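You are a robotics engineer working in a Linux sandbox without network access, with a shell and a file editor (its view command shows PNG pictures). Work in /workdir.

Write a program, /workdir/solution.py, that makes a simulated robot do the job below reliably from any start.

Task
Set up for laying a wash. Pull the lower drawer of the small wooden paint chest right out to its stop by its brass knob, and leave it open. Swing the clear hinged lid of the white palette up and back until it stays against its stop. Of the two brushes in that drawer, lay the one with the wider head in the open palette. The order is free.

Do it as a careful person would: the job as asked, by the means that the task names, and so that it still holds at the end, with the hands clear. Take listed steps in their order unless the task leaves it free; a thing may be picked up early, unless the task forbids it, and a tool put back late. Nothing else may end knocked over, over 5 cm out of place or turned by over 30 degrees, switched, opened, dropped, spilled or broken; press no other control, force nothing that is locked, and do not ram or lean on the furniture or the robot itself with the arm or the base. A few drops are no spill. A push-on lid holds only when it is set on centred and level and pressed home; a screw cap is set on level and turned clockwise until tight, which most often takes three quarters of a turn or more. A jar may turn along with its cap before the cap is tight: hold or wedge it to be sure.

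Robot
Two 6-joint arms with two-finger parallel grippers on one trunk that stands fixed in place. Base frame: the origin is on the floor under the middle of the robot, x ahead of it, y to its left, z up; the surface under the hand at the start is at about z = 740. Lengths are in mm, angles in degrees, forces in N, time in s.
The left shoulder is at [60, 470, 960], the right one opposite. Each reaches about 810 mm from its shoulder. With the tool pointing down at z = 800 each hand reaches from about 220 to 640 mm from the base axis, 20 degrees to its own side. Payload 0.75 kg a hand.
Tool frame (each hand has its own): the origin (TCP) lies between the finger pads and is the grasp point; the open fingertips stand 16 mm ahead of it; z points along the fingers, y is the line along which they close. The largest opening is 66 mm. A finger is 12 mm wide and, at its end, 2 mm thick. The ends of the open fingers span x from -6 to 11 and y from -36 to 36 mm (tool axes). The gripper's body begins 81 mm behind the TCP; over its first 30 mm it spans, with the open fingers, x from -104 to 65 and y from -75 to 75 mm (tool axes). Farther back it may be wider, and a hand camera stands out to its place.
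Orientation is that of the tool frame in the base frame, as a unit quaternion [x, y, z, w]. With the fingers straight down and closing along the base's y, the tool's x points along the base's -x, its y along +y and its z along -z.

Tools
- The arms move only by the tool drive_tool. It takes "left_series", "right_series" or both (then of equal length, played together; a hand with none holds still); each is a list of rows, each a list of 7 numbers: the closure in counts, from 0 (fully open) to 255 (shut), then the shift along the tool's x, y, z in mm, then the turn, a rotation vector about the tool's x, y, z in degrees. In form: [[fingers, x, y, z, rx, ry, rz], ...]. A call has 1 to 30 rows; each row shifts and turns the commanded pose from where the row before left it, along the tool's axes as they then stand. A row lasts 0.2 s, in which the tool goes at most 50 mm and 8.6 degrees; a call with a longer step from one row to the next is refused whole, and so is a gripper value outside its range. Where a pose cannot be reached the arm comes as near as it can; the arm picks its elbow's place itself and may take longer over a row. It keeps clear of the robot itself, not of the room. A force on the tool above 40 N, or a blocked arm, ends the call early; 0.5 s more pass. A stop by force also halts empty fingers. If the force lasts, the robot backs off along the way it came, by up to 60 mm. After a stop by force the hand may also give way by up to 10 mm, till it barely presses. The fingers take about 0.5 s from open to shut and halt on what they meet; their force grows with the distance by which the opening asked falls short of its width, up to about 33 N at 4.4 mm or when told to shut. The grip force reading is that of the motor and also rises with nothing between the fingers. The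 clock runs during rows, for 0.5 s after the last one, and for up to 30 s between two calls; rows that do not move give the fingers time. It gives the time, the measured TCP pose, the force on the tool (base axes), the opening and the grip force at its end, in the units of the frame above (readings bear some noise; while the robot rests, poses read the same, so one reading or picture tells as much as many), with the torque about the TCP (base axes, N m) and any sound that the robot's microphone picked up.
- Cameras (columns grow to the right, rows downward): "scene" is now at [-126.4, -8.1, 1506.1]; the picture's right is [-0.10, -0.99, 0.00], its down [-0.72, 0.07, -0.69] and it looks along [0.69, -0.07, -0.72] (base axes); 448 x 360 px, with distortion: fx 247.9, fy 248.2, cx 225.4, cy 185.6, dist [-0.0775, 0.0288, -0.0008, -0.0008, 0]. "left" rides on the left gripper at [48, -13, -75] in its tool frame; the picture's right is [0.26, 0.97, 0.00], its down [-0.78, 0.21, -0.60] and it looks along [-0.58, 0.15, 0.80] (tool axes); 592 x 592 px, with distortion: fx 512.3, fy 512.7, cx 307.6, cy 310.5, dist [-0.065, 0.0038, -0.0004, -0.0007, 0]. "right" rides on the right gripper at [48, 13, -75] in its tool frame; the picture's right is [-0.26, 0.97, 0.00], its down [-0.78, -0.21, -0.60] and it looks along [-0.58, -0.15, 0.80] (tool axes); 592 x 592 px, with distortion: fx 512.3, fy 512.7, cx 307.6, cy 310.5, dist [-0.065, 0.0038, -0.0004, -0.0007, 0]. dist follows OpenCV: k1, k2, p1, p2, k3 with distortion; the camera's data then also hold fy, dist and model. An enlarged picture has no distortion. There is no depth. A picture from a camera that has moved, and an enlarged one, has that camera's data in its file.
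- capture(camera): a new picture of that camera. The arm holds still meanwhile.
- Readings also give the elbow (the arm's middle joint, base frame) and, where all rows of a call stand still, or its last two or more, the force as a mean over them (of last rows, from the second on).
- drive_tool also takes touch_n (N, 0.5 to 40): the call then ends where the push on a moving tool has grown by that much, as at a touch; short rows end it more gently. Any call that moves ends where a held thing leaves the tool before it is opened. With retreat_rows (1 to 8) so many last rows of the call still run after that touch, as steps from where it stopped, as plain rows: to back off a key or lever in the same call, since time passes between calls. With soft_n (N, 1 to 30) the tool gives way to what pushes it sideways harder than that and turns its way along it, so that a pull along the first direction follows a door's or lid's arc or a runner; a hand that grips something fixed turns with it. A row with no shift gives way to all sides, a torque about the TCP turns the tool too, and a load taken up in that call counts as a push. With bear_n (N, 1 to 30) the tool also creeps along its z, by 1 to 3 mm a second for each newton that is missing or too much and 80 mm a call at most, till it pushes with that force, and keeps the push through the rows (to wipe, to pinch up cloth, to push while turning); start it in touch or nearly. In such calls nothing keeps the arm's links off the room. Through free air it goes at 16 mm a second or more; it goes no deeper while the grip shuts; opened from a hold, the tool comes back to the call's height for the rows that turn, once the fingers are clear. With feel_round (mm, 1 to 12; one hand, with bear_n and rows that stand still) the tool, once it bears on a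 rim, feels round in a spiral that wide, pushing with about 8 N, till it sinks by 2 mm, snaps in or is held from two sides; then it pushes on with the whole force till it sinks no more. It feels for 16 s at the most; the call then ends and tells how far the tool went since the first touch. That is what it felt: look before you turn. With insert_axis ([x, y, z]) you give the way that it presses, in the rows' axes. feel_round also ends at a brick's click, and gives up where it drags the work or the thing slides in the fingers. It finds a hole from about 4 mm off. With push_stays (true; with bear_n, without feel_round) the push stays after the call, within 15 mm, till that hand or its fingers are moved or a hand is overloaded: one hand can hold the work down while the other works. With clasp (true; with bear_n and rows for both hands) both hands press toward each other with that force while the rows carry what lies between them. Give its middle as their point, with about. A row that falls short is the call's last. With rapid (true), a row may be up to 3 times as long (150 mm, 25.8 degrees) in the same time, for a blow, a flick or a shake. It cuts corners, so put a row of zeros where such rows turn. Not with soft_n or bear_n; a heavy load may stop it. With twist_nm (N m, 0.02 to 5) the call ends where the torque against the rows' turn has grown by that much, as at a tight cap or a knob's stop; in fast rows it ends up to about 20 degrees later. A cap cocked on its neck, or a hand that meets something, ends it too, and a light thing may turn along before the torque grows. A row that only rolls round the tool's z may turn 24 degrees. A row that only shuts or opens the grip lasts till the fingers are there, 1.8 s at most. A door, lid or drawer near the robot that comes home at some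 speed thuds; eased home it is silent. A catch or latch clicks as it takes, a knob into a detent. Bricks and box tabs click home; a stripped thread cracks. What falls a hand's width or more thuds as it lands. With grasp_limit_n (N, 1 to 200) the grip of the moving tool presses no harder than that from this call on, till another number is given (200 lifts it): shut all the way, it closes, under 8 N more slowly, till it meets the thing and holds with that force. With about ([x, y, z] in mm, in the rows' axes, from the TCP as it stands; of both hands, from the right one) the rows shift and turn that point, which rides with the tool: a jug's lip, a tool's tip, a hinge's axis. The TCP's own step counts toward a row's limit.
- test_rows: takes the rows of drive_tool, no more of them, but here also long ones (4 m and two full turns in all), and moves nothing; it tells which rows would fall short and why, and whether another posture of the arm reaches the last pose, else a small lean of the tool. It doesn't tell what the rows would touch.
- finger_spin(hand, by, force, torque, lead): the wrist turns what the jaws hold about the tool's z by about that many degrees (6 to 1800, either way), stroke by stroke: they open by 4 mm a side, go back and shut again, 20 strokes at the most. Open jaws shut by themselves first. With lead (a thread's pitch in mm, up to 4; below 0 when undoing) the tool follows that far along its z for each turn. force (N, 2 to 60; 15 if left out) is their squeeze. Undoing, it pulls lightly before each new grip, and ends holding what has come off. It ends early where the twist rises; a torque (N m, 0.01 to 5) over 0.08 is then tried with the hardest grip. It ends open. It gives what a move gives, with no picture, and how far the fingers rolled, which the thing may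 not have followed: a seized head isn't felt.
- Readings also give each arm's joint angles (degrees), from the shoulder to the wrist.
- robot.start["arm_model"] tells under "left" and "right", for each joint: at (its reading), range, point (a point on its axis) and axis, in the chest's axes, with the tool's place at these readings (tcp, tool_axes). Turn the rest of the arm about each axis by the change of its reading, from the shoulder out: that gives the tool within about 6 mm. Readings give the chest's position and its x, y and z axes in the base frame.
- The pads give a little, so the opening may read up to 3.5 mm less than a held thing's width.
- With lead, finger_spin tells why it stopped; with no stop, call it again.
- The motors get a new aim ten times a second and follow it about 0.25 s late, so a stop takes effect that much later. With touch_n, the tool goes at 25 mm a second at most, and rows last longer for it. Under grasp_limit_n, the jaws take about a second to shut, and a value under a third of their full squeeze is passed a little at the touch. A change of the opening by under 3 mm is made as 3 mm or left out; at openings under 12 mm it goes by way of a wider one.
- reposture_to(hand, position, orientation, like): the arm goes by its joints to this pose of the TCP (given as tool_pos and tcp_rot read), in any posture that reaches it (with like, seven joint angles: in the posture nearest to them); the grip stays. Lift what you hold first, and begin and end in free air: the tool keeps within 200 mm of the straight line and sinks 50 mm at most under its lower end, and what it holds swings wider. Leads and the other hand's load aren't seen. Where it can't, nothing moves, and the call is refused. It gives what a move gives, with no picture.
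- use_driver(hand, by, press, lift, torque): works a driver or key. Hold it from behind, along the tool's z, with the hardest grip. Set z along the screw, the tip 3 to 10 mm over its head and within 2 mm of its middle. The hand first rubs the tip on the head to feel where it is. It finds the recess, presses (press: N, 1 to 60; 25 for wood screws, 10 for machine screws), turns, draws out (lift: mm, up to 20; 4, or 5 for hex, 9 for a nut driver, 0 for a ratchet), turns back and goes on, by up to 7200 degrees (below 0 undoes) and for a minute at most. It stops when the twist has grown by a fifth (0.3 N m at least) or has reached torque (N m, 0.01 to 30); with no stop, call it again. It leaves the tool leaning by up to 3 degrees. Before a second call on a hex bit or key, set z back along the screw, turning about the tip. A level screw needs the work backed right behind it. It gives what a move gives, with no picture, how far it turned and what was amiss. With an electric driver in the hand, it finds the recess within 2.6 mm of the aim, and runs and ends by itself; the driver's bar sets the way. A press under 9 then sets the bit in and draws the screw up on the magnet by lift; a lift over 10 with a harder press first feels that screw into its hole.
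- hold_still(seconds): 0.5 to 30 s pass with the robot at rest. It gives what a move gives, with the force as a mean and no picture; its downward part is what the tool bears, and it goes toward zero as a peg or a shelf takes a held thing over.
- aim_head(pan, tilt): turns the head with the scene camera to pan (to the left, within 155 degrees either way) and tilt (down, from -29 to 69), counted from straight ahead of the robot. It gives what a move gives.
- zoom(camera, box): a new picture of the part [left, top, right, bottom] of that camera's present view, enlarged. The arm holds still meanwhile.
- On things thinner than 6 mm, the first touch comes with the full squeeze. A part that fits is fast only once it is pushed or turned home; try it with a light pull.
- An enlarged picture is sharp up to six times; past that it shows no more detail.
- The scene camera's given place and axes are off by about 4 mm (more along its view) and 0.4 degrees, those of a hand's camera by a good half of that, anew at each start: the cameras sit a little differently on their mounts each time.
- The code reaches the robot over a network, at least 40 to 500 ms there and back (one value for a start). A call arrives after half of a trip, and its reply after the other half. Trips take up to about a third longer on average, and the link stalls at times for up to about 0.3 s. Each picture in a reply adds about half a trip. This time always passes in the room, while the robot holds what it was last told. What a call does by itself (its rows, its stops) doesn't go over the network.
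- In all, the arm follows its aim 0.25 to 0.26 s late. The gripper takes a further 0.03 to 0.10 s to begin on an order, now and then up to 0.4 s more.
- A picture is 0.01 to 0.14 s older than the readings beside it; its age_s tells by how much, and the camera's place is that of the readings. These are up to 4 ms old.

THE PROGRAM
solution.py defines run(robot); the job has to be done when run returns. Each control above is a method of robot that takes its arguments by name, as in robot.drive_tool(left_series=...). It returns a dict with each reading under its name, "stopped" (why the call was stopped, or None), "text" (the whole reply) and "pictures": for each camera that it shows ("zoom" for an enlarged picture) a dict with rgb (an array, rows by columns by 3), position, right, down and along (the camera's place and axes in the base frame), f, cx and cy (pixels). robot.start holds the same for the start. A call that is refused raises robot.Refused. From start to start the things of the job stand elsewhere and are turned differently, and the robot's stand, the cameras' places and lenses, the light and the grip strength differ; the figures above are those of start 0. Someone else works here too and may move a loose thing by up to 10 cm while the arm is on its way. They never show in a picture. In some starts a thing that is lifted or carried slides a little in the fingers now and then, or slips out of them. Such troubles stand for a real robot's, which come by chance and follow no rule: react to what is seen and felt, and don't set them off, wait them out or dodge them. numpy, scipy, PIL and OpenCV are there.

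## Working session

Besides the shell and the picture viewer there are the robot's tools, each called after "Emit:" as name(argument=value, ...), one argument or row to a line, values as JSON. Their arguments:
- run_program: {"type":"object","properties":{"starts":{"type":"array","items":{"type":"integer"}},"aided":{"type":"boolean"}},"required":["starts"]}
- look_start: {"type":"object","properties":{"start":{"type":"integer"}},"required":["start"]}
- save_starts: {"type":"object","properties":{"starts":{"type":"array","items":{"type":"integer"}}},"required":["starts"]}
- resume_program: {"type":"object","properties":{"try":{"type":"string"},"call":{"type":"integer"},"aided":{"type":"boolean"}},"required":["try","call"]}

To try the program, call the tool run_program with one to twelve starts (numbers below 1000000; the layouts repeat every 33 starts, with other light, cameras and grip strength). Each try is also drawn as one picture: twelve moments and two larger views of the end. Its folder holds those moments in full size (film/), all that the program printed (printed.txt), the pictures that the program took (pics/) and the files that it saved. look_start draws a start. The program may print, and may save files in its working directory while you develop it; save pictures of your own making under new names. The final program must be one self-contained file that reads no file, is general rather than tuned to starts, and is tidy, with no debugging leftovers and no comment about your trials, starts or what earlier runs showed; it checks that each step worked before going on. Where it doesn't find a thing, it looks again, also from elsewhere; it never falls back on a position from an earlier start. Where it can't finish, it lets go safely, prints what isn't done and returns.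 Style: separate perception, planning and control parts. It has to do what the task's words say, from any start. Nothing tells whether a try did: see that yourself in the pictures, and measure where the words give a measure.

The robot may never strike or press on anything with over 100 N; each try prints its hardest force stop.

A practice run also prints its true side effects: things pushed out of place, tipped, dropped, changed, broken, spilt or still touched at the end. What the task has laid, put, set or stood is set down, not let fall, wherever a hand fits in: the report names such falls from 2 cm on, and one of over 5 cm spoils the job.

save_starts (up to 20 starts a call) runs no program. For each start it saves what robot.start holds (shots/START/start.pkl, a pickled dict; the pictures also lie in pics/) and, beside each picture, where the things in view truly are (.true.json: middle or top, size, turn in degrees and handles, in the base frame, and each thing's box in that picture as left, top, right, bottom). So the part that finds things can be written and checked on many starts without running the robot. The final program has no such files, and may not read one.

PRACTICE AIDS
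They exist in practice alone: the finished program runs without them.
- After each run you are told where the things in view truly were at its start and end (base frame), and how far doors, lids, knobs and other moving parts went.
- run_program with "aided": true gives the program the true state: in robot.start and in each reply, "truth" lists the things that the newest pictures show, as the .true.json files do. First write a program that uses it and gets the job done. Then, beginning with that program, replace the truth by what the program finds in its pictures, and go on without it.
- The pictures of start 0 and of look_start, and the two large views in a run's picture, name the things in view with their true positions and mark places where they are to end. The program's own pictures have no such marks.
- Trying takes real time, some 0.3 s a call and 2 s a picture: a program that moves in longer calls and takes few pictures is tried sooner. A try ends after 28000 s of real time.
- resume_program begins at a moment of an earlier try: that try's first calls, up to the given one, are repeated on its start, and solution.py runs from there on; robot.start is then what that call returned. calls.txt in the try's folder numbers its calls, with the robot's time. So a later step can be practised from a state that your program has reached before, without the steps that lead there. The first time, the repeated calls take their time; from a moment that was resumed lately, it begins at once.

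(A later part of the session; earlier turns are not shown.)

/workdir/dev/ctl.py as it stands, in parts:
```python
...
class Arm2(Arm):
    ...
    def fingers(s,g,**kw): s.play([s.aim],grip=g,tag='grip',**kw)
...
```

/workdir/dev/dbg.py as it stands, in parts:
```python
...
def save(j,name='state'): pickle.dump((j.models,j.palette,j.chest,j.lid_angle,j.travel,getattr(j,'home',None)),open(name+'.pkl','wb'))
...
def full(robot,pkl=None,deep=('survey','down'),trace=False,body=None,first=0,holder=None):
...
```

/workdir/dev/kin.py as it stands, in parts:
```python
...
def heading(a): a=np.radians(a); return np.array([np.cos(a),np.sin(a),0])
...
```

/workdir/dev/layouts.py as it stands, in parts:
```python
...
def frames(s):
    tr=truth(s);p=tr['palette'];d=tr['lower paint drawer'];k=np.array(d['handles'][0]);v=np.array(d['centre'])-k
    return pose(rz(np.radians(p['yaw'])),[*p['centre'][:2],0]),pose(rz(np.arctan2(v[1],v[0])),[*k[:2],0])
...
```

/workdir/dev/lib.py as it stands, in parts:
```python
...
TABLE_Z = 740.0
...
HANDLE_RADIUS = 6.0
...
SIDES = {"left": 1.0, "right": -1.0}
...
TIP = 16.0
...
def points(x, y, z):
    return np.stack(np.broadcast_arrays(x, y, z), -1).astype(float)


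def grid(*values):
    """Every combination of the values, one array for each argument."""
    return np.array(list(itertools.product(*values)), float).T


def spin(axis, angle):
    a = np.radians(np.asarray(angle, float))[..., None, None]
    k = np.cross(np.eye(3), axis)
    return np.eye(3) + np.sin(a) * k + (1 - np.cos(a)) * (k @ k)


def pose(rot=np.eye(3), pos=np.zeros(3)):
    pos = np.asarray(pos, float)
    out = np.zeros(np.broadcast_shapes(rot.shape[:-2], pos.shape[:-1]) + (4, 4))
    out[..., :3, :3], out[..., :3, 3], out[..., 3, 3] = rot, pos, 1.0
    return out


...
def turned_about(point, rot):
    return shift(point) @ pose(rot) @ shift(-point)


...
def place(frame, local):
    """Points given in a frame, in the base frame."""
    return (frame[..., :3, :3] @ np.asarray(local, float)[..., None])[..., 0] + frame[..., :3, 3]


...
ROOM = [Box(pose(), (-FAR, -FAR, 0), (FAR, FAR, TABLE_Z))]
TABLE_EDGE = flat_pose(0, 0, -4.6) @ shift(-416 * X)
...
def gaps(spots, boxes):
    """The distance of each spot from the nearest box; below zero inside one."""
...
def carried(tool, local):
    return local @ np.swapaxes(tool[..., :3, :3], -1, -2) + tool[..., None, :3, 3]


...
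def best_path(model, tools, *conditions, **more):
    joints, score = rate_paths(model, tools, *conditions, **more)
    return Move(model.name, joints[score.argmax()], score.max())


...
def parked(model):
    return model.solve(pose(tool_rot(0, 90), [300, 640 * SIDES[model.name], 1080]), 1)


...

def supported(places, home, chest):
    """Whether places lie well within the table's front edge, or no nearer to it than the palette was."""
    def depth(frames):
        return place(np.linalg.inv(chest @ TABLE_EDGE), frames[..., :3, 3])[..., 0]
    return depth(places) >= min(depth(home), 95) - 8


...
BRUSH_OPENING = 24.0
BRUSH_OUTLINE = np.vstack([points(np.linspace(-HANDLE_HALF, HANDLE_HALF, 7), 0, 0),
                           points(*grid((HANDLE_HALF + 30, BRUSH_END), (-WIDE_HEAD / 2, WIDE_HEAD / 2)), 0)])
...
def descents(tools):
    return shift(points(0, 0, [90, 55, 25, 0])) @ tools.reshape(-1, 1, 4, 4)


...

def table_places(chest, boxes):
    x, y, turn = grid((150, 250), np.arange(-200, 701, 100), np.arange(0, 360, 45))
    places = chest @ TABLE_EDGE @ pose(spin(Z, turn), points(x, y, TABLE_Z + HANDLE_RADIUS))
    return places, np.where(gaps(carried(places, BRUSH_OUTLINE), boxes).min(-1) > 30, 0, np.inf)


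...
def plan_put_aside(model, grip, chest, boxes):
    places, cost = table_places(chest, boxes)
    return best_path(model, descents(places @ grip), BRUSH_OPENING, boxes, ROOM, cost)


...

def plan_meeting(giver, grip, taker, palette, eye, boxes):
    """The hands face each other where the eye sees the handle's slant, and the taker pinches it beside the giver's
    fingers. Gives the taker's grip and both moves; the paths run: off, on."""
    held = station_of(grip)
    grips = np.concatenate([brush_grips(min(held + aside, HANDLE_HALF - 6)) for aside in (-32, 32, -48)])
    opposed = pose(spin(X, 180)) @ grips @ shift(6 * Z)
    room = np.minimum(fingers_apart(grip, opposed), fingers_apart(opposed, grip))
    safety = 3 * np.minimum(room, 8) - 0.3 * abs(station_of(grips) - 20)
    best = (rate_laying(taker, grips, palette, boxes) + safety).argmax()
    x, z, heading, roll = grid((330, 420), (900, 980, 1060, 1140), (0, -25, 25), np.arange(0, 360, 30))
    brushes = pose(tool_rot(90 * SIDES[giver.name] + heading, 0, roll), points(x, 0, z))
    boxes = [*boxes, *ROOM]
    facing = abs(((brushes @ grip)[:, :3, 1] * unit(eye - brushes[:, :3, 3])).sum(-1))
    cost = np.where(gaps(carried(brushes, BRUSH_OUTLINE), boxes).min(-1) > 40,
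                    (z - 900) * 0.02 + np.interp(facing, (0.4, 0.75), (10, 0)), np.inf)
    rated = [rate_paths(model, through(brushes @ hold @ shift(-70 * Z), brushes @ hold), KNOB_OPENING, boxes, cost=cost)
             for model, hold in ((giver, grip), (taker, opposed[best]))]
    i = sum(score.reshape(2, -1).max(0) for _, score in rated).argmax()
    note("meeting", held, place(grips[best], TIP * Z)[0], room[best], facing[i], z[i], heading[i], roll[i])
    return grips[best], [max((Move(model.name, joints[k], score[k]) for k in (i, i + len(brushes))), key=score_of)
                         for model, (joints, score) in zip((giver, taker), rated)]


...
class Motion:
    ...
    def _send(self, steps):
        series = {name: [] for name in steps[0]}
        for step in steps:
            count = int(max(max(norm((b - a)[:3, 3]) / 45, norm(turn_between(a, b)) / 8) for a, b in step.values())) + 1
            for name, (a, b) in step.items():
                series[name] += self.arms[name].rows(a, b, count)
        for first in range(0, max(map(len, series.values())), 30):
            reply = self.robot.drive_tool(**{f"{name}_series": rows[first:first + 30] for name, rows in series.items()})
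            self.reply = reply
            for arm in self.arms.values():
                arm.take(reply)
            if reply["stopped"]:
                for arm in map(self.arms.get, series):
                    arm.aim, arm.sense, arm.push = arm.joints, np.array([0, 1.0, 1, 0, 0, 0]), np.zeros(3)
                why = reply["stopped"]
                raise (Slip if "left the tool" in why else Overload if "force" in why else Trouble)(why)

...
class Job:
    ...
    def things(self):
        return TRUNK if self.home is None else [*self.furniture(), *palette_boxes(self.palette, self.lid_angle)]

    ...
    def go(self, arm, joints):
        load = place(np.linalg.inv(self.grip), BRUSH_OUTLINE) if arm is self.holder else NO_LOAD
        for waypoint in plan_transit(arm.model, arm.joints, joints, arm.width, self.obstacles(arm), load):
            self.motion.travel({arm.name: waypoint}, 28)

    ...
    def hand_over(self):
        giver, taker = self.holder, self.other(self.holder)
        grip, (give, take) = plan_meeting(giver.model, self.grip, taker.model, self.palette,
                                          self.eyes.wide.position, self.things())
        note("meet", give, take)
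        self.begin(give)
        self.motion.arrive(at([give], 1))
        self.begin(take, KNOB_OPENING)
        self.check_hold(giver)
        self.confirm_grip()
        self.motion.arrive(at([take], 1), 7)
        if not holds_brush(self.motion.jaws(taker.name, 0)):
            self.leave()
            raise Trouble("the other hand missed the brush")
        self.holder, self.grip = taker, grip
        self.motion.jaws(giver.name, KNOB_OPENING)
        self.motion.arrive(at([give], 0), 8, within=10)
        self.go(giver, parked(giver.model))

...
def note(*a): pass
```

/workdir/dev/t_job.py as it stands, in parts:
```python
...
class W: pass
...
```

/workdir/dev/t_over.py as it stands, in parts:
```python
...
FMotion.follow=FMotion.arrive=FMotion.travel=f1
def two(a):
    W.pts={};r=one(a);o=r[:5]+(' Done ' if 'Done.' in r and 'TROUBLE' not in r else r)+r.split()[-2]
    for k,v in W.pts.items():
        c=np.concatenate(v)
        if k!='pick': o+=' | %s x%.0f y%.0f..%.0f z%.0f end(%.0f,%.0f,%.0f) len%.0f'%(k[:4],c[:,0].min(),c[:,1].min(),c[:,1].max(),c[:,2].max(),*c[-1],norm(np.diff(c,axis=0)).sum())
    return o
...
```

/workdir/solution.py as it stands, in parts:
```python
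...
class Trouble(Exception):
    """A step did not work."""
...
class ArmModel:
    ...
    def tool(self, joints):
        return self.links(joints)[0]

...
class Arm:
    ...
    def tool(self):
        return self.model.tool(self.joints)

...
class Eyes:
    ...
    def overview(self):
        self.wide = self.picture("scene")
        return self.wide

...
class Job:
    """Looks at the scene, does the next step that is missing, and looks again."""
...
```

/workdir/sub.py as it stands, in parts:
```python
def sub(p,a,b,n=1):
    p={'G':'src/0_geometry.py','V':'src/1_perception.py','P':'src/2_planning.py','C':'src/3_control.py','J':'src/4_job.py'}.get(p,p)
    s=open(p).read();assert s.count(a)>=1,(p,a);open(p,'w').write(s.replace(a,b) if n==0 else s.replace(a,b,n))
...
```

```bash
cd /workdir; cat sub.py; cat build.sh; cat dev/dbg.py; cat dev/e_res.py; cat dev/e_run.py; sed -n 1,140p dev/t_job.py; ls runs | tail -30
```

```text
def sub(p,a,b,n=1):
    p={'G':'src/0_geometry.py','V':'src/1_perception.py','P':'src/2_planning.py','C':'src/3_control.py','J':'src/4_job.py'}.get(p,p)
    s=open(p).read();assert s.count(a)>=1,(p,a);open(p,'w').write(s.replace(a,b) if n==0 else s.replace(a,b,n))
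def cut(p,a,z,b):
    p={'G':'src/0_geometry.py','V':'src/1_perception.py','P':'src/2_planning.py','C':'src/3_control.py','J':'src/4_job.py'}.get(p,p)
    s=open(p).read();i=s.index(a);j=s.index(z,i) if z else len(s);open(p,'w').write(s[:i]+b+s[j:])
G,V,P,C,J=['/workdir/src/'+n for n in ('0_geometry.py','1_perception.py','2_planning.py','3_control.py','4_job.py')]
#!/bin/bash
# lib = all parts (with note() debug calls); final = note() statements stripped; else experiment importing lib
cd /workdir; python3 - "$@" <<'P'
import glob,sys,ast
s='\n\n'.join(open(f).read() for f in sorted(glob.glob('src/[0-9]*.py')))
open('dev/lib.py','w').write(s+"\n\ndef note(*a): pass\n")
if len(sys.argv)>1:
    if sys.argv[1]=='final':
        drop={i for n in ast.walk(ast.parse(s)) if isinstance(n,ast.Expr) and isinstance(n.value,ast.Call) and getattr(n.value.func,'id','')=='note' for i in range(n.lineno,n.end_lineno+1)}
        s=''.join(l for i,l in enumerate(s.splitlines(True),1) if i not in drop and 'self.reply = ' not in l);ast.parse(s)
    else: s="import sys;sys.path.insert(0,'/workdir/dev')\nfrom lib import *\nimport lib\n"+open(sys.argv[1]).read()
    open('solution.py','w').write(s)
P
from lib import *
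np.set_printoptions(suppress=True,precision=1,linewidth=200)
def truth(robot,cam='scene'): return {t['name']:t for t in robot.capture(camera=cam)['truth']}
def pal(robot,cam='scene'):
    t=truth(robot,cam);p=t.get('palette',{});return '%s y%s t%s lid %s'%([int(v) for v in p.get('centre',[])],p.get('yaw'),p.get('tilt'),t.get('palette lid',{}).get('now'))
def setup(robot):
    j=Job(robot);j.park();j.eyes.turn(5,52);j.palette=j.find_palette();j.chest=j.find_chest()
    print('cal',[round(j.calibrate(n),2) for n in SIDES]);j.palette=j.find_palette()
    return j
import pickle
def save(j,name='state'): pickle.dump((j.models,j.palette,j.chest,j.lid_angle,j.travel,getattr(j,'home',None)),open(name+'.pkl','wb'))
def restore(robot,f):
    if 'scene' not in robot.start.get('pictures',{}): robot.start['pictures']=robot.capture(camera='scene')['pictures']
    if 'left_tool_pos' not in robot.start: robot.start.update({k:v for k,v in robot.hold_still(seconds=.5).items() if k!='pictures'})
    j=Job(robot);ms,j.palette,j.chest,j.lid_angle,j.travel,j.home=pickle.load(open('/workdir/'+f,'rb'))
    for n in ms: j.arms[n].model=ms[n]
    return j
import lib
def fmt(a):
    if isinstance(a,Move): return '%s%.0f'%(a.name[0],a.score)
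    if isinstance(a,np.ndarray) and a.shape==(4,4): return '<%.0f %.0f y%.1f>'%(*a[:2,3],yaw_of(a))
    if isinstance(a,(list,tuple,np.ndarray)) and np.ndim(a if isinstance(a,np.ndarray) else [0])>0: return '['+' '.join(map(fmt,a))+']'
    if isinstance(a,(float,np.floating,np.ndarray)): return '%.2f'%a if abs(a)<1 else '%.1f'%a
    return str(a)
def state(robot):
    r=robot.capture(camera='scene');t={x['name']:x for x in r.get('truth',[])};p=t.get('palette',{})
    return 'T[%s y%s t%s lid %s dr %s]'%(' '.join('%.0f'%v for v in p.get('centre',[])),p.get('yaw'),p.get('tilt'),t.get('palette lid',{}).get('now'),t.get('lower paint drawer',{}).get('now'))
def notes(robot,deep=(),out=None):
    def note(tag,*a):
        if tag=='miss' and max(a[:-1])<a[-1]+8: return
        print(tag,*map(fmt,a),state(robot) if tag in deep else '',flush=True,file=out)
    lib.note=note;return note
import traceback
def full(robot,pkl=None,deep=('survey','down'),trace=False,body=None,first=0,holder=None):
    out=open('notes.txt','w');jobs=[];cnt=[first]
    if pkl:
        if 'scene' not in robot.start.get('pictures',{}): robot.start['pictures']=robot.capture(camera='scene')['pictures']
        if 'left_tool_pos' not in robot.start: robot.start.update({k:v for k,v in robot.hold_still(seconds=.5).items() if k!='pictures'})
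    init=Job.__init__
    def i2(self,r):
        init(self,r);jobs.append(self)
        if pkl:
            d,ms=pickle.load(open('/workdir/runs/'+pkl,'rb'));vars(self).update(d)
            for n in ms:
                if ms[n].offsets.any(): self.arms[n].model=ms[n]
            if holder: self.holder=self.arms[holder];self.holder.opening=0
    Job.__init__=i2
    class R:
        def __getattr__(s,k):
            v=getattr(robot,k)
            if k in('start','Refused'): return v
            cnt[0]+=1;return v
    n0=notes(R(),(*deep,'f') if 'truth' in robot.start else (),out)
    def note(tag,*a):
        if tag=='TROUBLE': a=(str(a[0])[:70],'<'+' '.join(f.name for f in traceback.extract_tb(a[0].__traceback__)[1:])+'>')
        n0(tag,*a,*(['#%d'%cnt[0]] if tag in('survey','TROUBLE') else []))
        if tag=='survey':
            j=jobs[0];pickle.dump(({k:v for k,v in vars(j).items() if k not in('motion','arms','eyes','holder')},j.models),open('job%d.pkl'%cnt[0],'wb'))
    lib.note=note
    if trace:
        f0=Motion.follow
        def f1(m,paths,pace,push=None):
            try: f0(m,paths,pace,push)
            finally: note('f',*[x for n,p in paths.items() for x in (n[0],np.round(m.miss(n,np.atleast_2d(p)[-1])).astype(int).tolist(),'q',np.round(m.arms[n].joints).astype(int).tolist(),'F',np.round(m.reply[n+'_contact_force']).astype(int).tolist())],[f.name+str(f.lineno) for f in traceback.extract_stack() if f.filename.endswith('lib.py') and f.name not in('run','arrive')][-2:])
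        Motion.follow=f1
    if body: body(Job(R()),note)
    else: lib.run(R())
from dbg import *
def run(robot): full(robot,'107_start278/job228.pkl')
from dbg import *
pt=lib.plan_transit;cnt=[0]
def pt2(*a):
    try: return pt(*a)
    except Trouble: cnt[0]+=1;pickle.dump(a,open('transit%d.pkl'%cnt[0],'wb'));raise
lib.plan_transit=pt2
def run(robot): full(robot)
# offline run of the whole Job with ideal motion and perception: finds planning failures
from lib import *
import lib,sys,os,time,traceback,pickle
from t_all import scene,rel
START={'left':np.array([0.1,-3.8,89,-0.1,95.5,0.2]),'right':np.array([28.2,0.5,83,0,97.1,28.1])}
class FArm:
    def __init__(s,n):
        s.name=n;s.nominal=s.model=ArmModel(n);s.joints=START[n];s.width=s.opening=66.
    tool=property(lambda s:s.model.tool(s.joints))
class FMotion:
    def __init__(s,robot): s.arms={n:FArm(n) for n in SIDES}
    def follow(s,paths,*a,**k):
        for n,p in paths.items(): s.arms[n].joints=np.atleast_2d(p)[-1]+W.rng.normal(size=6)*.1
    arrive=travel=follow
    def rest(s,n): pass
    def miss(s,n,g): return np.zeros(3)
    def jaws(s,n,o):
        a=s.arms[n];a.opening=o;f=sys._getframe(1).f_code.co_name
        a.width=min(o,66) if o else {'drag':TAB_WIDTH,'take_knob':KNOB_SIZE,'put_back':TRAY_WALL}.get(f,9.)
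        return a.width
class FEyes:
    def __init__(s,r): s.wide=s;s.position=np.array([-131.,7,1499])
    def __getattr__(s,k): return lambda *a,**k:None
class W: pass
lib.Motion,lib.Eyes=FMotion,FEyes
lib.is_tipped=lambda *a:W.job.used<W.need
lib.find_knob=lambda v,e:e+W.rng.normal(size=3)*2
lib.sight_handle=lambda *a:W.rng.normal()*2
lib.sight_grip=lambda *a:None
lib.measure_travel=lambda *a:W.job.travel
lib.is_unveiled=lambda *a:W.job.lid_angle==LID_STOP
lib.fit_arm=lambda n,*a:(W.ms[n],1)
lib.paint_features=lib.vividness=lambda *a:1
jit=lambda p,d,y:shift([*W.rng.normal(size=2)*d,0])@p@flat_pose(0,0,W.rng.normal()*y)
J0=Job
class J(J0):
    def __init__(s,r): J0.__init__(s,r);W.job=s
    def find_palette(s): return W.p
    def find_chest(s): return W.c
    def follow_chest(s):
        if s.travel>150 and sys._getframe(1).f_code.co_name=='draw_to_stop': W.c=W.c@shift(-2*X)
        s.chest=W.c
    def confirm_palette(s,w=5): return np.zeros(3) if w<30 else W.rng.normal(size=3)*[4,4,0]
    def find_brush(s): return W.b if W.b is not None else W.c@W.b0
    def shove(s,g): W.log.append('shove'+(rel(g,s.home).replace(' ','_') if os.environ.get('V') else ''));J0.shove(s,g);W.p=jit(g,2,.6)
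    def pry(s):
        W.log.append('pry');s.used=s.pry_force;J0.pry(s);W.p=jit(W.p,4,1.5)
    def swing(s): W.log.append('swing');J0.swing(s);W.p=jit(W.p,2,1)
    def pull(s): W.log.append('pull');J0.pull(s)
    def put_back(s):
        W.log.append('tow');pt=lib.plan_tow;G=[]
        lib.plan_tow=lambda m,a,g,b:(G.append(g),pt(m,a,g,b))[1]
        try: J0.put_back(s)
        finally: lib.plan_tow=pt
        n=jit(G[0],2,.6)
        if W.b is not None: W.b=n@np.linalg.inv(W.p)@W.b
        W.p=n
    def nudge(s,m):
        W.log.append('nudge');J0.nudge(s,m);t=s.models[m.name].tool(m.joints[[2,-3]]);W.p=jit(shift((t[1]-t[0])[:3,3])@W.p,3,2)
    def hand_over(s): W.log.append('over');J0.hand_over(s)
    def set_down(s,m): W.b=s.holder.model.tool(m.joints[3])@np.linalg.inv(s.grip);J0.set_down(s,m)
lib.Job=J;lib.TROUBLES_IN_A_ROW=2
def note(t,*a):
    if t=='TROUBLE':
        W.log.append('TROUBLE[%s <%s>]'%(a[0],' '.join(f.name for f in traceback.extract_tb(a[0].__traceback__)[2:] if 'lib' in f.filename)))
lib.note=note;lib.print=lambda *a:W.log.append(a[0]) if a[0]!='Trouble:' else 0
pt=lib.plan_transit
def pt2(*a):
    t=time.time()
    try:
        r=pt(*a)
        if len(r)>1 and os.environ.get('DUMP'): pickle.dump(a,open('/tmp/tr/%d_%d_%d.pkl'%(*W.key,time.time()*1000),'wb'))
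        return r
    except Trouble: pickle.dump(a,open('/tmp/transit_%d_%d.pkl'%W.key,'wb'));raise
    finally: W.slow=max(W.slow,time.time()-t)
lib.plan_transit=pt2
class Rob: Refused=KeyError
def one(a):
    W.key=a;W.rng=r=np.random.default_rng(a[0]*100+a[1]);W.ms,W.p,W.c=scene(*a);home=W.p;W.log=[];W.b=None;W.slow=0
    W.need=r.choice([20,20,20,28,36])
    W.b0=pose(spin(Z,r.choice([90,-90])+r.uniform(-5,5)),[r.uniform(-82,-45),r.uniform(-45,45),DRAWER_FLOOR+HANDLE_RADIUS])
    if not os.environ.get('WIDE'): W.b0=pose(spin(Z,-90+r.uniform(-5,5)),[r.uniform(-70,-50),r.choice([29,r.uniform(-30,95)]),DRAWER_FLOOR+HANDLE_RADIUS])
    W.log.append('b%.0f,%.0f,%.0f'%(*W.b0[:2,3],yaw_of(W.b0)))
    t=time.time();lib.run(Rob)
    return '%2d/%d %s %s %.0fs transit%.1f'%(*a,rel(W.p,home),' '.join(W.log),time.time()-t,W.slow)+(' DISPLACED' if apart(W.p,home)[0]>50 or apart(W.p,home)[1]>30 else '')
if __name__=='__main__':
    from multiprocessing import Pool
    K=int(os.environ.get("K",2));K0=int(os.environ.get("K0",0))
    for r in Pool(2).imap(one,[(s,k) for s in [int(a) for a in sys.argv[1:]] or [i for i in range(33) if i not in(6,8)] for k in range(K0,K0+K)]): print(r,flush=True)
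110_start215
110_start269
110_start277
110_start281
110_start284
111_start293
111_start294
111_start295
111_start296
111_start297
111_start298
111_start299
111_start300
111_start301
111_start302
111_start303
111_start304
112_start301
113_start305
113_start306
113_start307
113_start308
113_start309
113_start310
113_start311
113_start312
113_start313
113_start314
113_start315
113_start316
```

```bash
cd /workdir; ls runs/113_start309 runs/113_start309/film | head -40; cat runs/113_start309/printed.txt; ls shots | head -50 | tr '\n' ' '; cat /tmp/c.py
```

```text
runs/113_start309:
calls.txt
film
film.png
pics
printed.txt
solution.py

runs/113_start309/film:
00_0s.png
01_35s.png
02_79s.png
03_140s.png
04_213s.png
05_322s.png
06_430s.png
07_651s.png
08_768s.png
09_952s.png
10_1118s.png
11_1346s.png
Trouble: the brush has slid in the fingers
Trouble: stopped in row 12 (right hand): the held thing left the tool; the commanded pose is now the measured one
Trouble: the wide brush is not to be seen
Trouble: the wide brush is not to be seen
Trouble: the wide brush is not to be seen
Trouble: the wide brush is not to be seen
Trouble: the wide brush is not to be seen
Trouble: the wide brush is not to be seen
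Trouble: the wide brush is not to be seen
Not done: the wide brush is not in the palette
0 1 10 11 12 13 14 15 16 17 18 19 2 20 21 22 23 24 25 26 27 28 29 3 30 31 32 4 5 6 7 8 9 from lib import *
import json,cv2
from PIL import Image
d=json.load(open('../runs/109_start284/pics/008_scene.json'));d['rgb']=np.array(Image.open('../runs/109_start284/pics/008_scene.png').convert('RGB'));v=View(d)
import pickle
ch=pickle.load(open(sorted(__import__('glob').glob('../runs/110_start284/job*.pkl'))[0],'rb'))[0]['chest'];print(ch[:2,3],yaw_of(ch))
for p in ((222,607),(1222,686),(465,218)):
    s=at_height(v.position,v.rays(np.array(p)/3-.33),740);print(s.round(),place(np.linalg.inv(ch@TABLE_EDGE),s).round())
```

View /workdir/runs/113_start309/film.png

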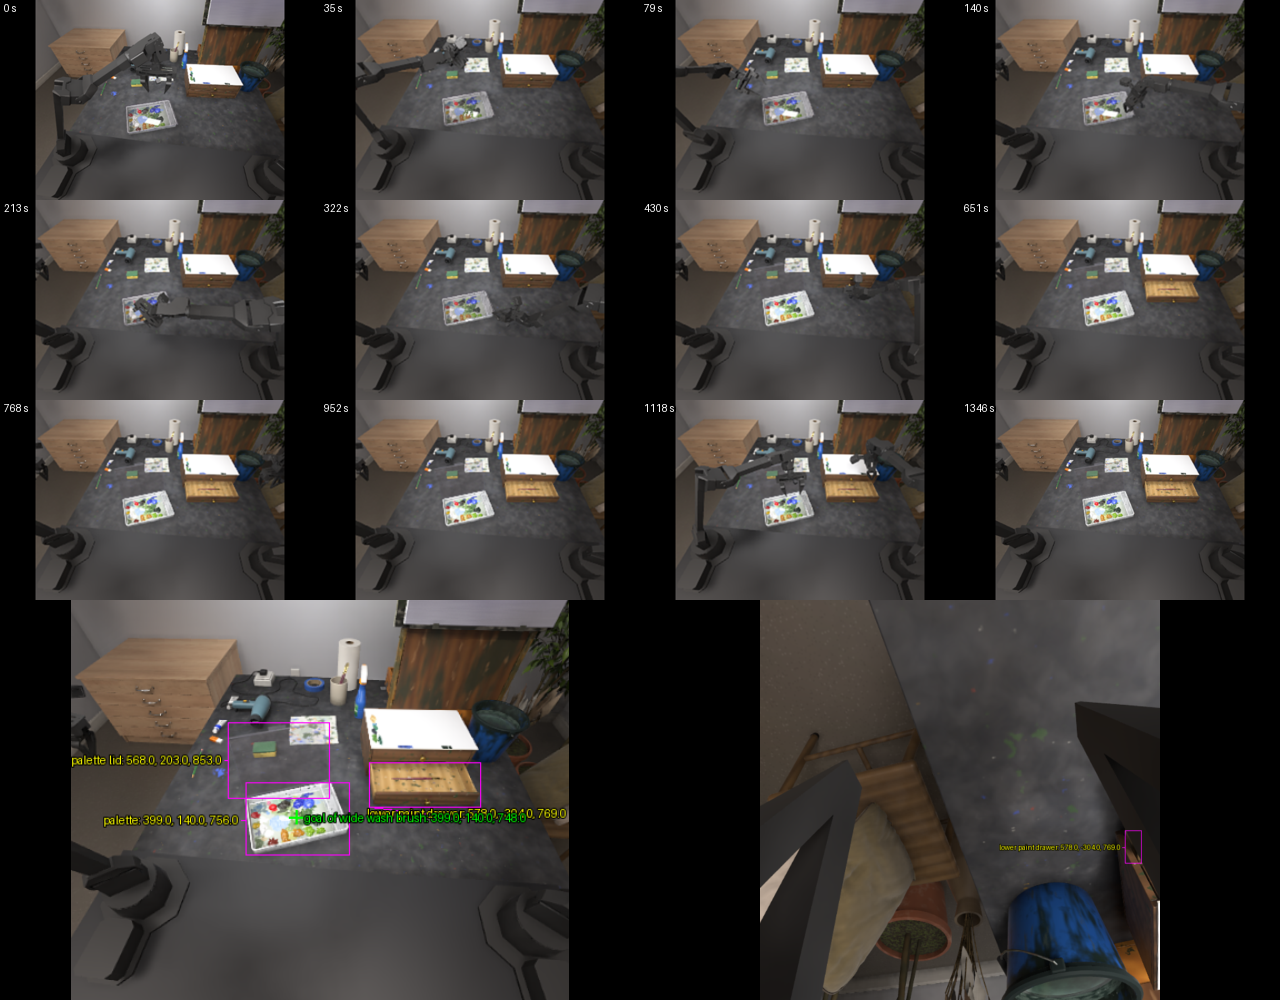

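```bash
cd /workdir; ./build.sh; cp /tmp/c.py dev/t_edge.py; cd dev; python3 t_edge.py; python3 - <<'E'
from PIL import Image
im=Image.open('../runs/109_start284/pics/008_scene.png');im.resize((im.width*3,im.height*3),Image.LANCZOS).save('/tmp/m.png')
E
```

```text
[ 724.40057189 -251.88786059] 4.750757935919354
[313. 698. 740.] [  7. 951. 740.]
[ 307. -680.  740.] [  -2. -427.  740.]
[1513.  699.  740.] [1207.  948.  740.]
```

View /tmp/m.png

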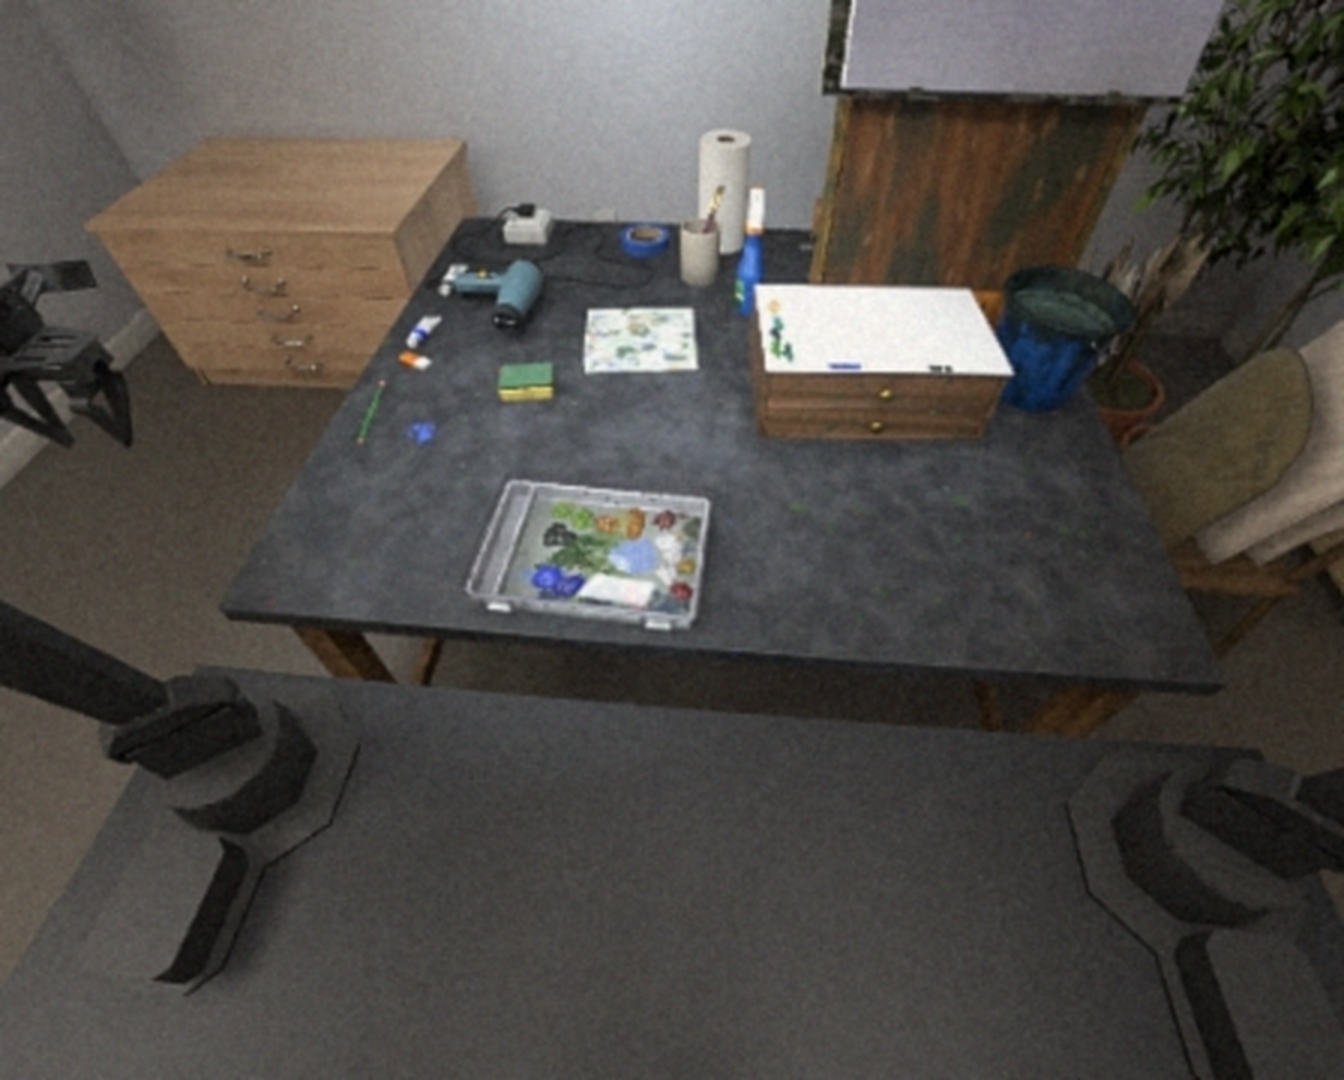

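```bash
cd /workdir; python3 - <<'E'
from sub import *
sub(P,'''def supported(places, home, chest):
    """Whether places lie well within the table's front edge, or no nearer to it than the palette was."""
    def depth(frames):
        return place(np.linalg.inv(chest @ TABLE_EDGE), frames[..., :3, 3])[..., 0]
    return depth(places) >= min(depth(home), 95) - 8
''','''def table_depth(frames, chest):
    """How far frames lie within the table's front edge."""
    return place(np.linalg.inv(chest @ TABLE_EDGE), frames[..., :3, 3])[..., 0]


def supported(places, home, chest):
    """Whether places lie well on the table, or no nearer to its edge than the palette was."""
    return table_depth(places, chest) >= min(table_depth(home, chest), 95) - 8
''')
sub(P,'''def table_places(chest, boxes):
    x, y, turn = grid((150, 250), np.arange(-200, 701, 100), np.arange(0, 360, 45))
    places = chest @ TABLE_EDGE @ pose(spin(Z, turn), points(x, y, TABLE_Z + HANDLE_RADIUS))
    return places, np.where(gaps(carried(places, BRUSH_OUTLINE), boxes).min(-1) > 30, 0, np.inf)
''','''def table_places(chest, side, boxes):
    """Places for the brush on the bare table, and what each costs; those far out to one side are out of the way."""
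    x, y, turn = grid((150, 200, 250), np.arange(-200, 701, 100), np.arange(0, 360, 45))
    places = chest @ TABLE_EDGE @ pose(spin(Z, turn), points(x, y, TABLE_Z + HANDLE_RADIUS))
    return places, np.where(gaps(carried(places, BRUSH_OUTLINE), boxes).min(-1) > 30, -0.1 * side * y, np.inf)
''')
sub(P,'''    places, cost = table_places(chest, boxes)
    return best_path(model, descents(places @ grip), BRUSH_OPENING, boxes, ROOM, cost)
''','''    places, cost = table_places(chest, SIDES[model.name], boxes)
    return best_path(model, descents(places @ grip), BRUSH_OPENING, boxes, ROOM, cost)


def plan_waiting(model, grip, chest, boxes):
    """Where a hand with the brush is out of the picture's way, yet low over the table in case the brush slips."""
    move = plan_put_aside(model, grip, chest, boxes)
    return move.joints[0] if move.score > -np.inf else parked(model)
''')
sub(P,'''def plan_meeting(giver, grip, taker, palette, eye, boxes):
    """The hands face each other where the eye sees the handle's slant, and the taker pinches it beside the giver's
    fingers. Gives the taker's grip and both moves; the paths run: off, on."""''','''def plan_meeting(giver, grip, taker, palette, chest, eye, boxes):
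    """The hands face each other over the table, where the eye sees the handle's slant, and the taker pinches it beside
    the giver's fingers. Gives the taker's grip and both moves; the paths run: off, on."""''')
sub(P,'grid((330, 420), (900, 980, 1060, 1140)','grid((330, 420, 470, 520), (900, 980, 1060, 1140)')
sub(P,'''    cost = np.where(gaps(carried(brushes, BRUSH_OUTLINE), boxes).min(-1) > 40,
                    (z - 900) * 0.02 + np.interp(facing, (0.4, 0.75), (10, 0)), np.inf)
''','''    risk = (z - 900) * 0.02 + np.interp(table_depth(brushes, chest), (0, 130), (8, 0))
    cost = np.where(gaps(carried(brushes, BRUSH_OUTLINE), boxes).min(-1) > 40,
                    risk + np.interp(facing, (0.4, 0.75), (10, 0)), np.inf)
''')
sub(P,'facing[i], z[i], heading[i]','facing[i], x[i], z[i], heading[i]')
sub(J,'''        grip, (give, take) = plan_meeting(giver.model, self.grip, taker.model, self.palette,
''','''        grip, (give, take) = plan_meeting(giver.model, self.grip, taker.model, self.palette, self.chest,
''')
sub(J,'''        for arm in self.arms.values():
            if abs(arm.joints - parked(arm.model)).max() > 8:
                self.go(arm, parked(arm.model))
''','''        for arm in sorted(self.arms.values(), key=lambda arm: arm is self.holder):
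            holds = arm is self.holder
            rest = plan_waiting(arm.model, self.grip, self.chest, self.things()) if holds else parked(arm.model)
            if abs(arm.joints - rest).max() > 8:
                self.go(arm, rest)
''')
E
./build.sh; cd dev; python3 - <<'E'
s=open('t_over.py').read()
s=s.replace("def two(a):\n    W.pts={};","""import lib
def n2(t,*a):
    if t=='meeting': W.meet+=' M[face%.2f x%d z%d h%d r%d]'%a[3:]
    if t=='meet': W.meet+='%.0f/%.0f'%(a[0].score,a[1].score)
    note(t,*a)
lib.note=n2
if os.environ.get('SLID'):
    def sg(v,tool,grip):
        W.n+=1
        if W.n==1:
            c=turned_about(TIP*Z-HANDLE_RADIUS*Z,spin(Y,W.rng.choice([-1,1])*W.rng.uniform(12,35)))
            return grip@c
    lib.sight_grip=sg;lib.TROUBLES_IN_A_ROW=3
def two(a):
    W.meet='';W.n=0;W.pts={};""").replace("+r.split()[-2]\n","+r.split()[-2]+W.meet\n")
open('t_over.py','w').write(s)
E
cat t_over.py | sed -n 14,32p; timeout 560 python3 t_over.py 1 2 3 7 11 24 28 31 32 12 15 29 5 13 14 18 20 27
```

```text
import lib
def n2(t,*a):
    if t=='meeting': W.meet+=' M[face%.2f x%d z%d h%d r%d]'%a[3:]
    if t=='meet': W.meet+='%.0f/%.0f'%(a[0].score,a[1].score)
    note(t,*a)
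lib.note=n2
if os.environ.get('SLID'):
    def sg(v,tool,grip):
        W.n+=1
        if W.n==1:
            c=turned_about(TIP*Z-HANDLE_RADIUS*Z,spin(Y,W.rng.choice([-1,1])*W.rng.uniform(12,35)))
            return grip@c
    lib.sight_grip=sg;lib.TROUBLES_IN_A_ROW=3
def two(a):
    W.meet='';W.n=0;W.pts={};r=one(a);o=r[:5]+(' Done ' if 'Done.' in r and 'TROUBLE' not in r else r)+r.split()[-2]+W.meet
    for k,v in W.pts.items():
        c=np.concatenate(v)
        if k!='pick': o+=' | %s x%.0f y%.0f..%.0f z%.0f end(%.0f,%.0f,%.0f) len%.0f'%(k[:4],c[:,0].min(),c[:,1].min(),c[:,1].max(),c[:,2].max(),*c[-1],norm(np.diff(c,axis=0)).sum())
    return o
 1/0  Done 27s M[face0.79 x330 z980 h-25 r90]22/21 | hand x77 y27..282 z1052 end(170,282,980) len697 | move x165 y246..402 z996 end(214,402,750) len549
 2/0  Done 22s M[face0.79 x420 z900 h25 r270]23/22 | hand x116 y-39..242 z961 end(116,242,900) len529 | move x90 y238..393 z991 end(117,393,750) len534
 3/0  Done 26s M[face0.79 x420 z900 h25 r270]23/23 | hand x183 y-42..227 z968 end(183,227,900) len562 | move x116 y222..440 z993 end(165,439,750) len610
 7/0  Done 33s M[face0.71 x420 z980 h0 r180]19/19 | hand x162 y-14..201 z1033 end(162,201,1018) len376 | move x74 y188..356 z1019 end(154,355,750) len428
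11/0  Done 25s M[face0.98 x470 z900 h25 r300]22/23 | hand x127 y-71..236 z1146 end(131,236,881) len973 | move x127 y230..454 z978 end(176,453,750) len628
24/0  Done 32s M[face0.99 x420 z900 h25 r300]22/23 | hand x137 y-69..236 z1071 end(141,236,881) len834 | move x95 y232..427 z977 end(146,427,750) len594
28/0  Done 25s M[face0.99 x420 z900 h25 r300]22/23 | hand x101 y-28..183 z1066 end(142,183,881) len826 | move x98 y177..381 z979 end(148,381,750) len602
31/0  Done 15s M[face0.94 x420 z900 h-25 r150]21/20 | hand x126 y-96..243 z1022 end(130,243,933) len781 | move x114 y237..392 z948 end(221,392,750) len388
32/0  Done 31s M[face0.95 x420 z1060 h25 r300]19/19 | hand x116 y-60..187 z1107 end(134,187,1041) len746 | move x130 y182..355 z1054 end(198,355,750) len455
12/0  Done 23s M[face0.83 x330 z900 h25 r270]22/23 | hand x98 y-66..287 z940 end(98,287,900) len569 | move x102 y282..465 z988 end(178,465,750) len577
15/0  Done 23s M[face0.83 x420 z900 h-25 r300]24/22 | hand x86 y-48..203 z956 end(148,203,881) len649 | move x145 y173..421 z922 end(160,421,750) len600
29/0  Done 25s M[face0.75 x470 z980 h0 r0]22/21 | hand x208 y-23..253 z1087 end(218,253,942) len788 | move x202 y248..409 z954 end(203,408,750) len530
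 5/0  Done 32s M[face0.83 x420 z900 h-25 r300]24/22 | hand x178 y-48..267 z960 end(238,267,881) len565 | move x185 y262..467 z881 end(226,467,750) len336
13/0  Done 21s M[face0.78 x420 z900 h-25 r90]23/22 | hand x206 y52..199 z1045 end(235,192,900) len687 | move x188 y177..322 z969 end(188,322,750) len666
14/0  Done 17s M[face0.96 x470 z980 h25 r300]21/22 | hand x231 y-39..286 z1030 end(231,286,961) len530 | move x222 y278..382 z962 end(222,381,750) len360
18/0  Done 18s M[face0.76 x470 z900 h25 r270]22/23 | hand x218 y-33..284 z1116 end(218,284,900) len858 | move x222 y276..382 z899 end(254,381,750) len354
20/0  Done 30s M[face0.97 x520 z900 h25 r300]22/23 | hand x181 y-30..230 z1148 end(186,230,881) len948 | move x122 y225..424 z987 end(146,423,750) len587
27/0  Done 24s M[face0.78 x420 z900 h25 r270]23/23 | hand x183 y7..227 z945 end(183,227,900) len455 | move x187 y222..465 z948 end(190,463,750) len483
```

```bash
cd /workdir; cd dev; SLID=1 timeout 570 python3 t_over.py 1 2 3 7 11 24 28 31 32 12 15 29 5 13 14 18 20 27 | sed 's/TROUBLE\[the brush has slid in the fingers <move_brush hand_over confirm_grip>\]/SLID/'
```

```text
multiprocessing.pool.RemoteTraceback: 
"""
Traceback (most recent call last):
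  File "/workdir/dev/t_over.py", line 28, in two
    W.meet='';W.n=0;W.pts={};r=one(a);o=r[:5]+(' Done ' if 'Done.' in r and 'TROUBLE' not in r else r)+r.split()[-2]+W.meet
                               ~~~^^^
  File "/workdir/dev/t_job.py", line 84, in one
    t=time.time();lib.run(Rob)
                  ~~~~~~~^^^^^
  File "/workdir/dev/lib.py", line 2054, in run
    job.withdraw()
    ~~~~~~~~~~~~^^
  File "/workdir/dev/lib.py", line 1557, in withdraw
    self.motion.arrive({arm.name: escape}, 8, within=20)
    ~~~~~~~~~~~~~~~~~~^^^^^^^^^^^^^^^^^^^^^^^^^^^^^^^^^^
  File "/workdir/dev/t_over.py", line 8, in f1
    who=[f.name for f in traceback.extract_stack() if f.filename.endswith('lib.py') and f.name in('pick','hand_over','move_brush','put_aside','park')][-1]
        ~~~~~~~~~~~~~~~~~~~~~~~~~~~~~~~~~~~~~~~~~~~~~~~~~~~~~~~~~~~~~~~~~~~~~~~~~~~~~~~~~~~~~~~~~~~~~~~~~~~~~~~~~~~~~~~~~~~~~~~~~~~~~~~~~~~~~~~~~~~~~~^^^^
IndexError: list index out of range
"""

The above exception was the direct cause of the following exception:

Traceback (most recent call last):
  File "/workdir/dev/t_over.py", line 36, in <module>
    for r in Pool(2).imap(two,[(s,k) for s in [int(a) for a in sys.argv[1:]] or [i for i in range(33) if i not in(6,8)] for k in range(K0,K0+K)]): print(r,flush=True)
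             ~~~~~~~~~~~~^^^^^^^^^^^^^^^^^^^^^^^^^^^^^^^^^^^^^^^^^^^^^^^^^^^^^^^^^^^^^^^^^^^^^^^^^^^^^^^^^^^^^^^^^^^^^^^^^^^^^^^^^^^^^^^^^^^^^^^^
IndexError: list index out of range
```

```bash
cd /workdir/dev; sed -i "s/'put_aside','park')/'put_aside','park','withdraw')/" t_over.py; SLID=1 timeout 575 python3 t_over.py 1 2 3 7 11 24 28 31 32 12 15 29 5 13 14 18 | sed 's/TROUBLE\[the brush has slid in the fingers <move_brush hand_over confirm_grip>\]/SLID/'
```

```text
 1/0  1/0 (  15   11   1) b-58,69,-85 pry pry shove pull swing over TROUBLE[the brush has slid in the fingers <hand_over confirm_grip>] over Done. 43s transit0.443s M[face0.79 x330 z980 h-25 r90]22/21 M[face0.79 x330 z980 h-25 r90]21/21 | hand x77 y-222..282 z1072 end(170,282,980) len2221 | with x169 y283..283 z979 end(169,283,979) len0 | park x96 y-173..283 z1105 end(123,-173,836) len971 | move x167 y256..402 z983 end(214,402,750) len547
 2/0  2/0 (  -4    4  11) b-59,29,-89 shove pry swing pull over TROUBLE[the brush has slid in the fingers <hand_over confirm_grip>] Done. 22s transit0.322s M[face0.79 x420 z900 h25 r270]23/22 | hand x116 y-39..242 z961 end(116,242,900) len529 | with x116 y241..241 z898 end(116,241,898) len0 | park x115 y-173..241 z944 end(173,-173,836) len499 | move x93 y-184..391 z907 end(99,373,750) len812
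 3/0  3/0 (  -2   -2  -9) b-53,29,-87 shove pry swing pull over TROUBLE[the brush has slid in the fingers <hand_over confirm_grip>] over Done. 42s transit0.542s M[face0.79 x420 z900 h25 r270]23/23 M[face0.69 x420 z900 h0 r270]21/21 | hand x122 y-226..243 z968 end(180,243,900) len1547 | with x181 y228..228 z901 end(181,228,901) len0 | park x121 y-227..227 z902 end(123,-227,836) len483 | move x123 y238..429 z988 end(175,429,750) len598
 7/0  7/0 (  -3  -36  21) b-68,29,-86 shove pry swing pull over TROUBLE[the brush has slid in the fingers <hand_over confirm_grip>] over Done. 52s transit0.352s M[face0.71 x420 z980 h0 r180]19/19 M[face0.96 x420 z980 h-25 r150]20/20 | hand x124 y-247..201 z1095 end(180,192,1013) len1512 | with x162 y201..201 z1019 end(162,201,1019) len0 | park x105 y-301..200 z1201 end(123,-227,836) len969 | move x154 y184..356 z1070 end(154,355,750) len749
11/0 11/0 (  -7    3  11) b-59,29,-93 shove pry swing pull over TROUBLE[the brush has slid in the fingers <hand_over confirm_grip>] over Done. 44s transit0.544s M[face0.98 x470 z900 h25 r300]22/23 M[face0.98 x470 z900 h25 r300]22/23 | hand x127 y-237..236 z1146 end(131,236,881) len2316 | with x132 y236..236 z884 end(132,236,884) len0 | park x132 y-227..236 z974 end(227,-227,836) len747 | move x128 y230..454 z978 end(176,453,750) len648
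24/0  Done 34s M[face0.99 x420 z900 h25 r300]22/23 | hand x137 y-69..236 z1071 end(141,236,881) len834 | move x95 y230..428 z976 end(146,427,750) len594
28/0  Done 26s M[face0.99 x420 z900 h25 r300]22/23 | hand x101 y-28..183 z1066 end(142,183,881) len826 | move x98 y178..381 z978 end(148,381,750) len602
31/0 31/0 (  -5  -11   2) b-69,29,-89 pry pry swing pull over TROUBLE[the brush has slid in the fingers <hand_over confirm_grip>] over Done. 27s transit0.327s M[face0.94 x420 z900 h-25 r150]21/20 M[face0.94 x420 z900 h-25 r150]22/20 | hand x101 y-259..243 z1022 end(130,243,933) len2049 | with x129 y243..243 z935 end(129,243,935) len0 | park x126 y-227..245 z986 end(177,-227,836) len737 | move x115 y237..392 z948 end(221,392,750) len394
32/0 32/0 (  -1   10  19) b-59,29,-85 shove pry pry shove swing pull over TROUBLE[the brush has slid in the fingers <hand_over confirm_grip>] over Done. 48s transit0.148s M[face0.95 x420 z1060 h25 r300]19/19 M[face0.72 x420 z980 h-25 r180]20/19 | hand x116 y-227..201 z1107 end(164,201,1018) len1824 | with x132 y188..188 z1039 end(132,188,1039) len0 | park x133 y-227..188 z1122 end(177,-227,836) len932 | move x118 y196..355 z1017 end(198,355,750) len392
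12/0 12/0 (  -4    3   1) b-63,9,-92 pry pry swing pull over TROUBLE[the brush has slid in the fingers <hand_over confirm_grip>] over Done. 40s transit0.240s M[face0.83 x330 z900 h25 r270]22/23 M[face0.83 x330 z900 h25 r270]23/23 | hand x98 y-216..287 z952 end(98,287,900) len1689 | with x98 y288..288 z902 end(98,288,902) len0 | park x98 y-200..287 z901 end(112,-200,836) len499 | move x102 y283..521 z997 end(178,465,750) len650
15/0  Done 22s M[face0.83 x420 z900 h-25 r300]24/22 | hand x86 y-48..203 z956 end(148,203,881) len649 | move x147 y173..422 z921 end(160,421,750) len599
29/0 29/0 (   4    9  -2) b-63,29,-93 pry swing pull over TROUBLE[the brush has slid in the fingers <hand_over confirm_grip>] over Done. 44s transit0.544s M[face0.75 x470 z980 h0 r0]22/21 M[face0.77 x420 z900 h-25 r90]23/19 | hand x46 y-218..253 z1087 end(202,237,900) len2287 | with x217 y253..253 z942 end(217,253,942) len0 | park x112 y-200..253 z999 end(112,-200,836) len745 | move x199 y224..410 z929 end(203,408,750) len677
 5/0  5/0 (   6    6 -10) b-54,9,-90 pry pry shove swing pull over TROUBLE[the brush has slid in the fingers <hand_over confirm_grip>] over Done. 52s transit0.252s M[face0.83 x420 z900 h-25 r300]24/22 M[face1.00 x330 z900 h25 r300]22/23 | hand x105 y-211..267 z960 end(148,239,881) len1559 | with x239 y267..267 z883 end(239,267,883) len0 | park x112 y-200..269 z954 end(112,-200,836) len634 | move x149 y233..467 z1005 end(226,467,750) len633
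13/0 13/0 (   9   25 -19) b-60,94,-89 pry shove swing pull over TROUBLE[the brush has slid in the fingers <hand_over confirm_grip>] Done. 20s transit0.320s M[face0.78 x420 z900 h-25 r90]23/22 | hand x206 y52..199 z1045 end(235,192,900) len687 | with x236 y191..191 z899 end(236,191,899) len0 | park x119 y-181..193 z1037 end(150,-162,836) len735 | move x150 y-178..328 z892 end(193,310,750) len746
14/0 14/0 (  14   -8  -0) b-56,29,-93 pry shove swing pull over TROUBLE[the brush has slid in the fingers <hand_over confirm_grip>] over Done. 29s transit0.229s M[face0.96 x470 z980 h25 r300]21/22 M[face0.74 x520 z900 h25 r270]22/22 | hand x111 y-168..286 z1063 end(276,284,900) len1792 | with x231 y285..285 z961 end(231,285,961) len0 | park x86 y-162..285 z970 end(150,-162,836) len555 | move x233 y273..373 z900 end(233,372,750) len350
18/0 18/0 (  -8   -7  -2) b-53,29,-93 pry pry pry swing pull over TROUBLE[the brush has slid in the fingers <hand_over confirm_grip>] over Done. 31s transit0.231s M[face0.76 x470 z900 h25 r270]22/23 M[face0.76 x470 z900 h25 r270]22/23 | hand x218 y-267..284 z1116 end(218,284,900) len2425 | with x217 y283..283 z901 end(217,283,901) len0 | park x216 y-227..284 z1068 end(227,-227,836) len932 | move x220 y273..382 z901 end(254,381,750) len359
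```

```bash
cd /workdir; cat > dev/e_wait.py <<'E'
from dbg import *
def run(robot):
    seen=set()
    cg=Job.confirm_grip;sd=Job.set_down;sv=Job.survey
    def cg2(s):
        cg(s)
        if 'g' not in seen: seen.add('g');raise Trouble('test: at the meeting')
    def sd2(s,m):
        if 'd' not in seen: seen.add('d');raise Trouble('test: over the palette')
        sd(s,m)
    def sv2(s):
        sv(s)
        if s.holder: s.eyes.overview();lib.note('waiting',s.holder.name,s.holder.tool[:3,3],s.holder.width)
    Job.confirm_grip,Job.set_down,Job.survey=cg2,sd2,sv2
    full(robot)
E
./build.sh dev/e_wait.py
```

```text
(no output)
```

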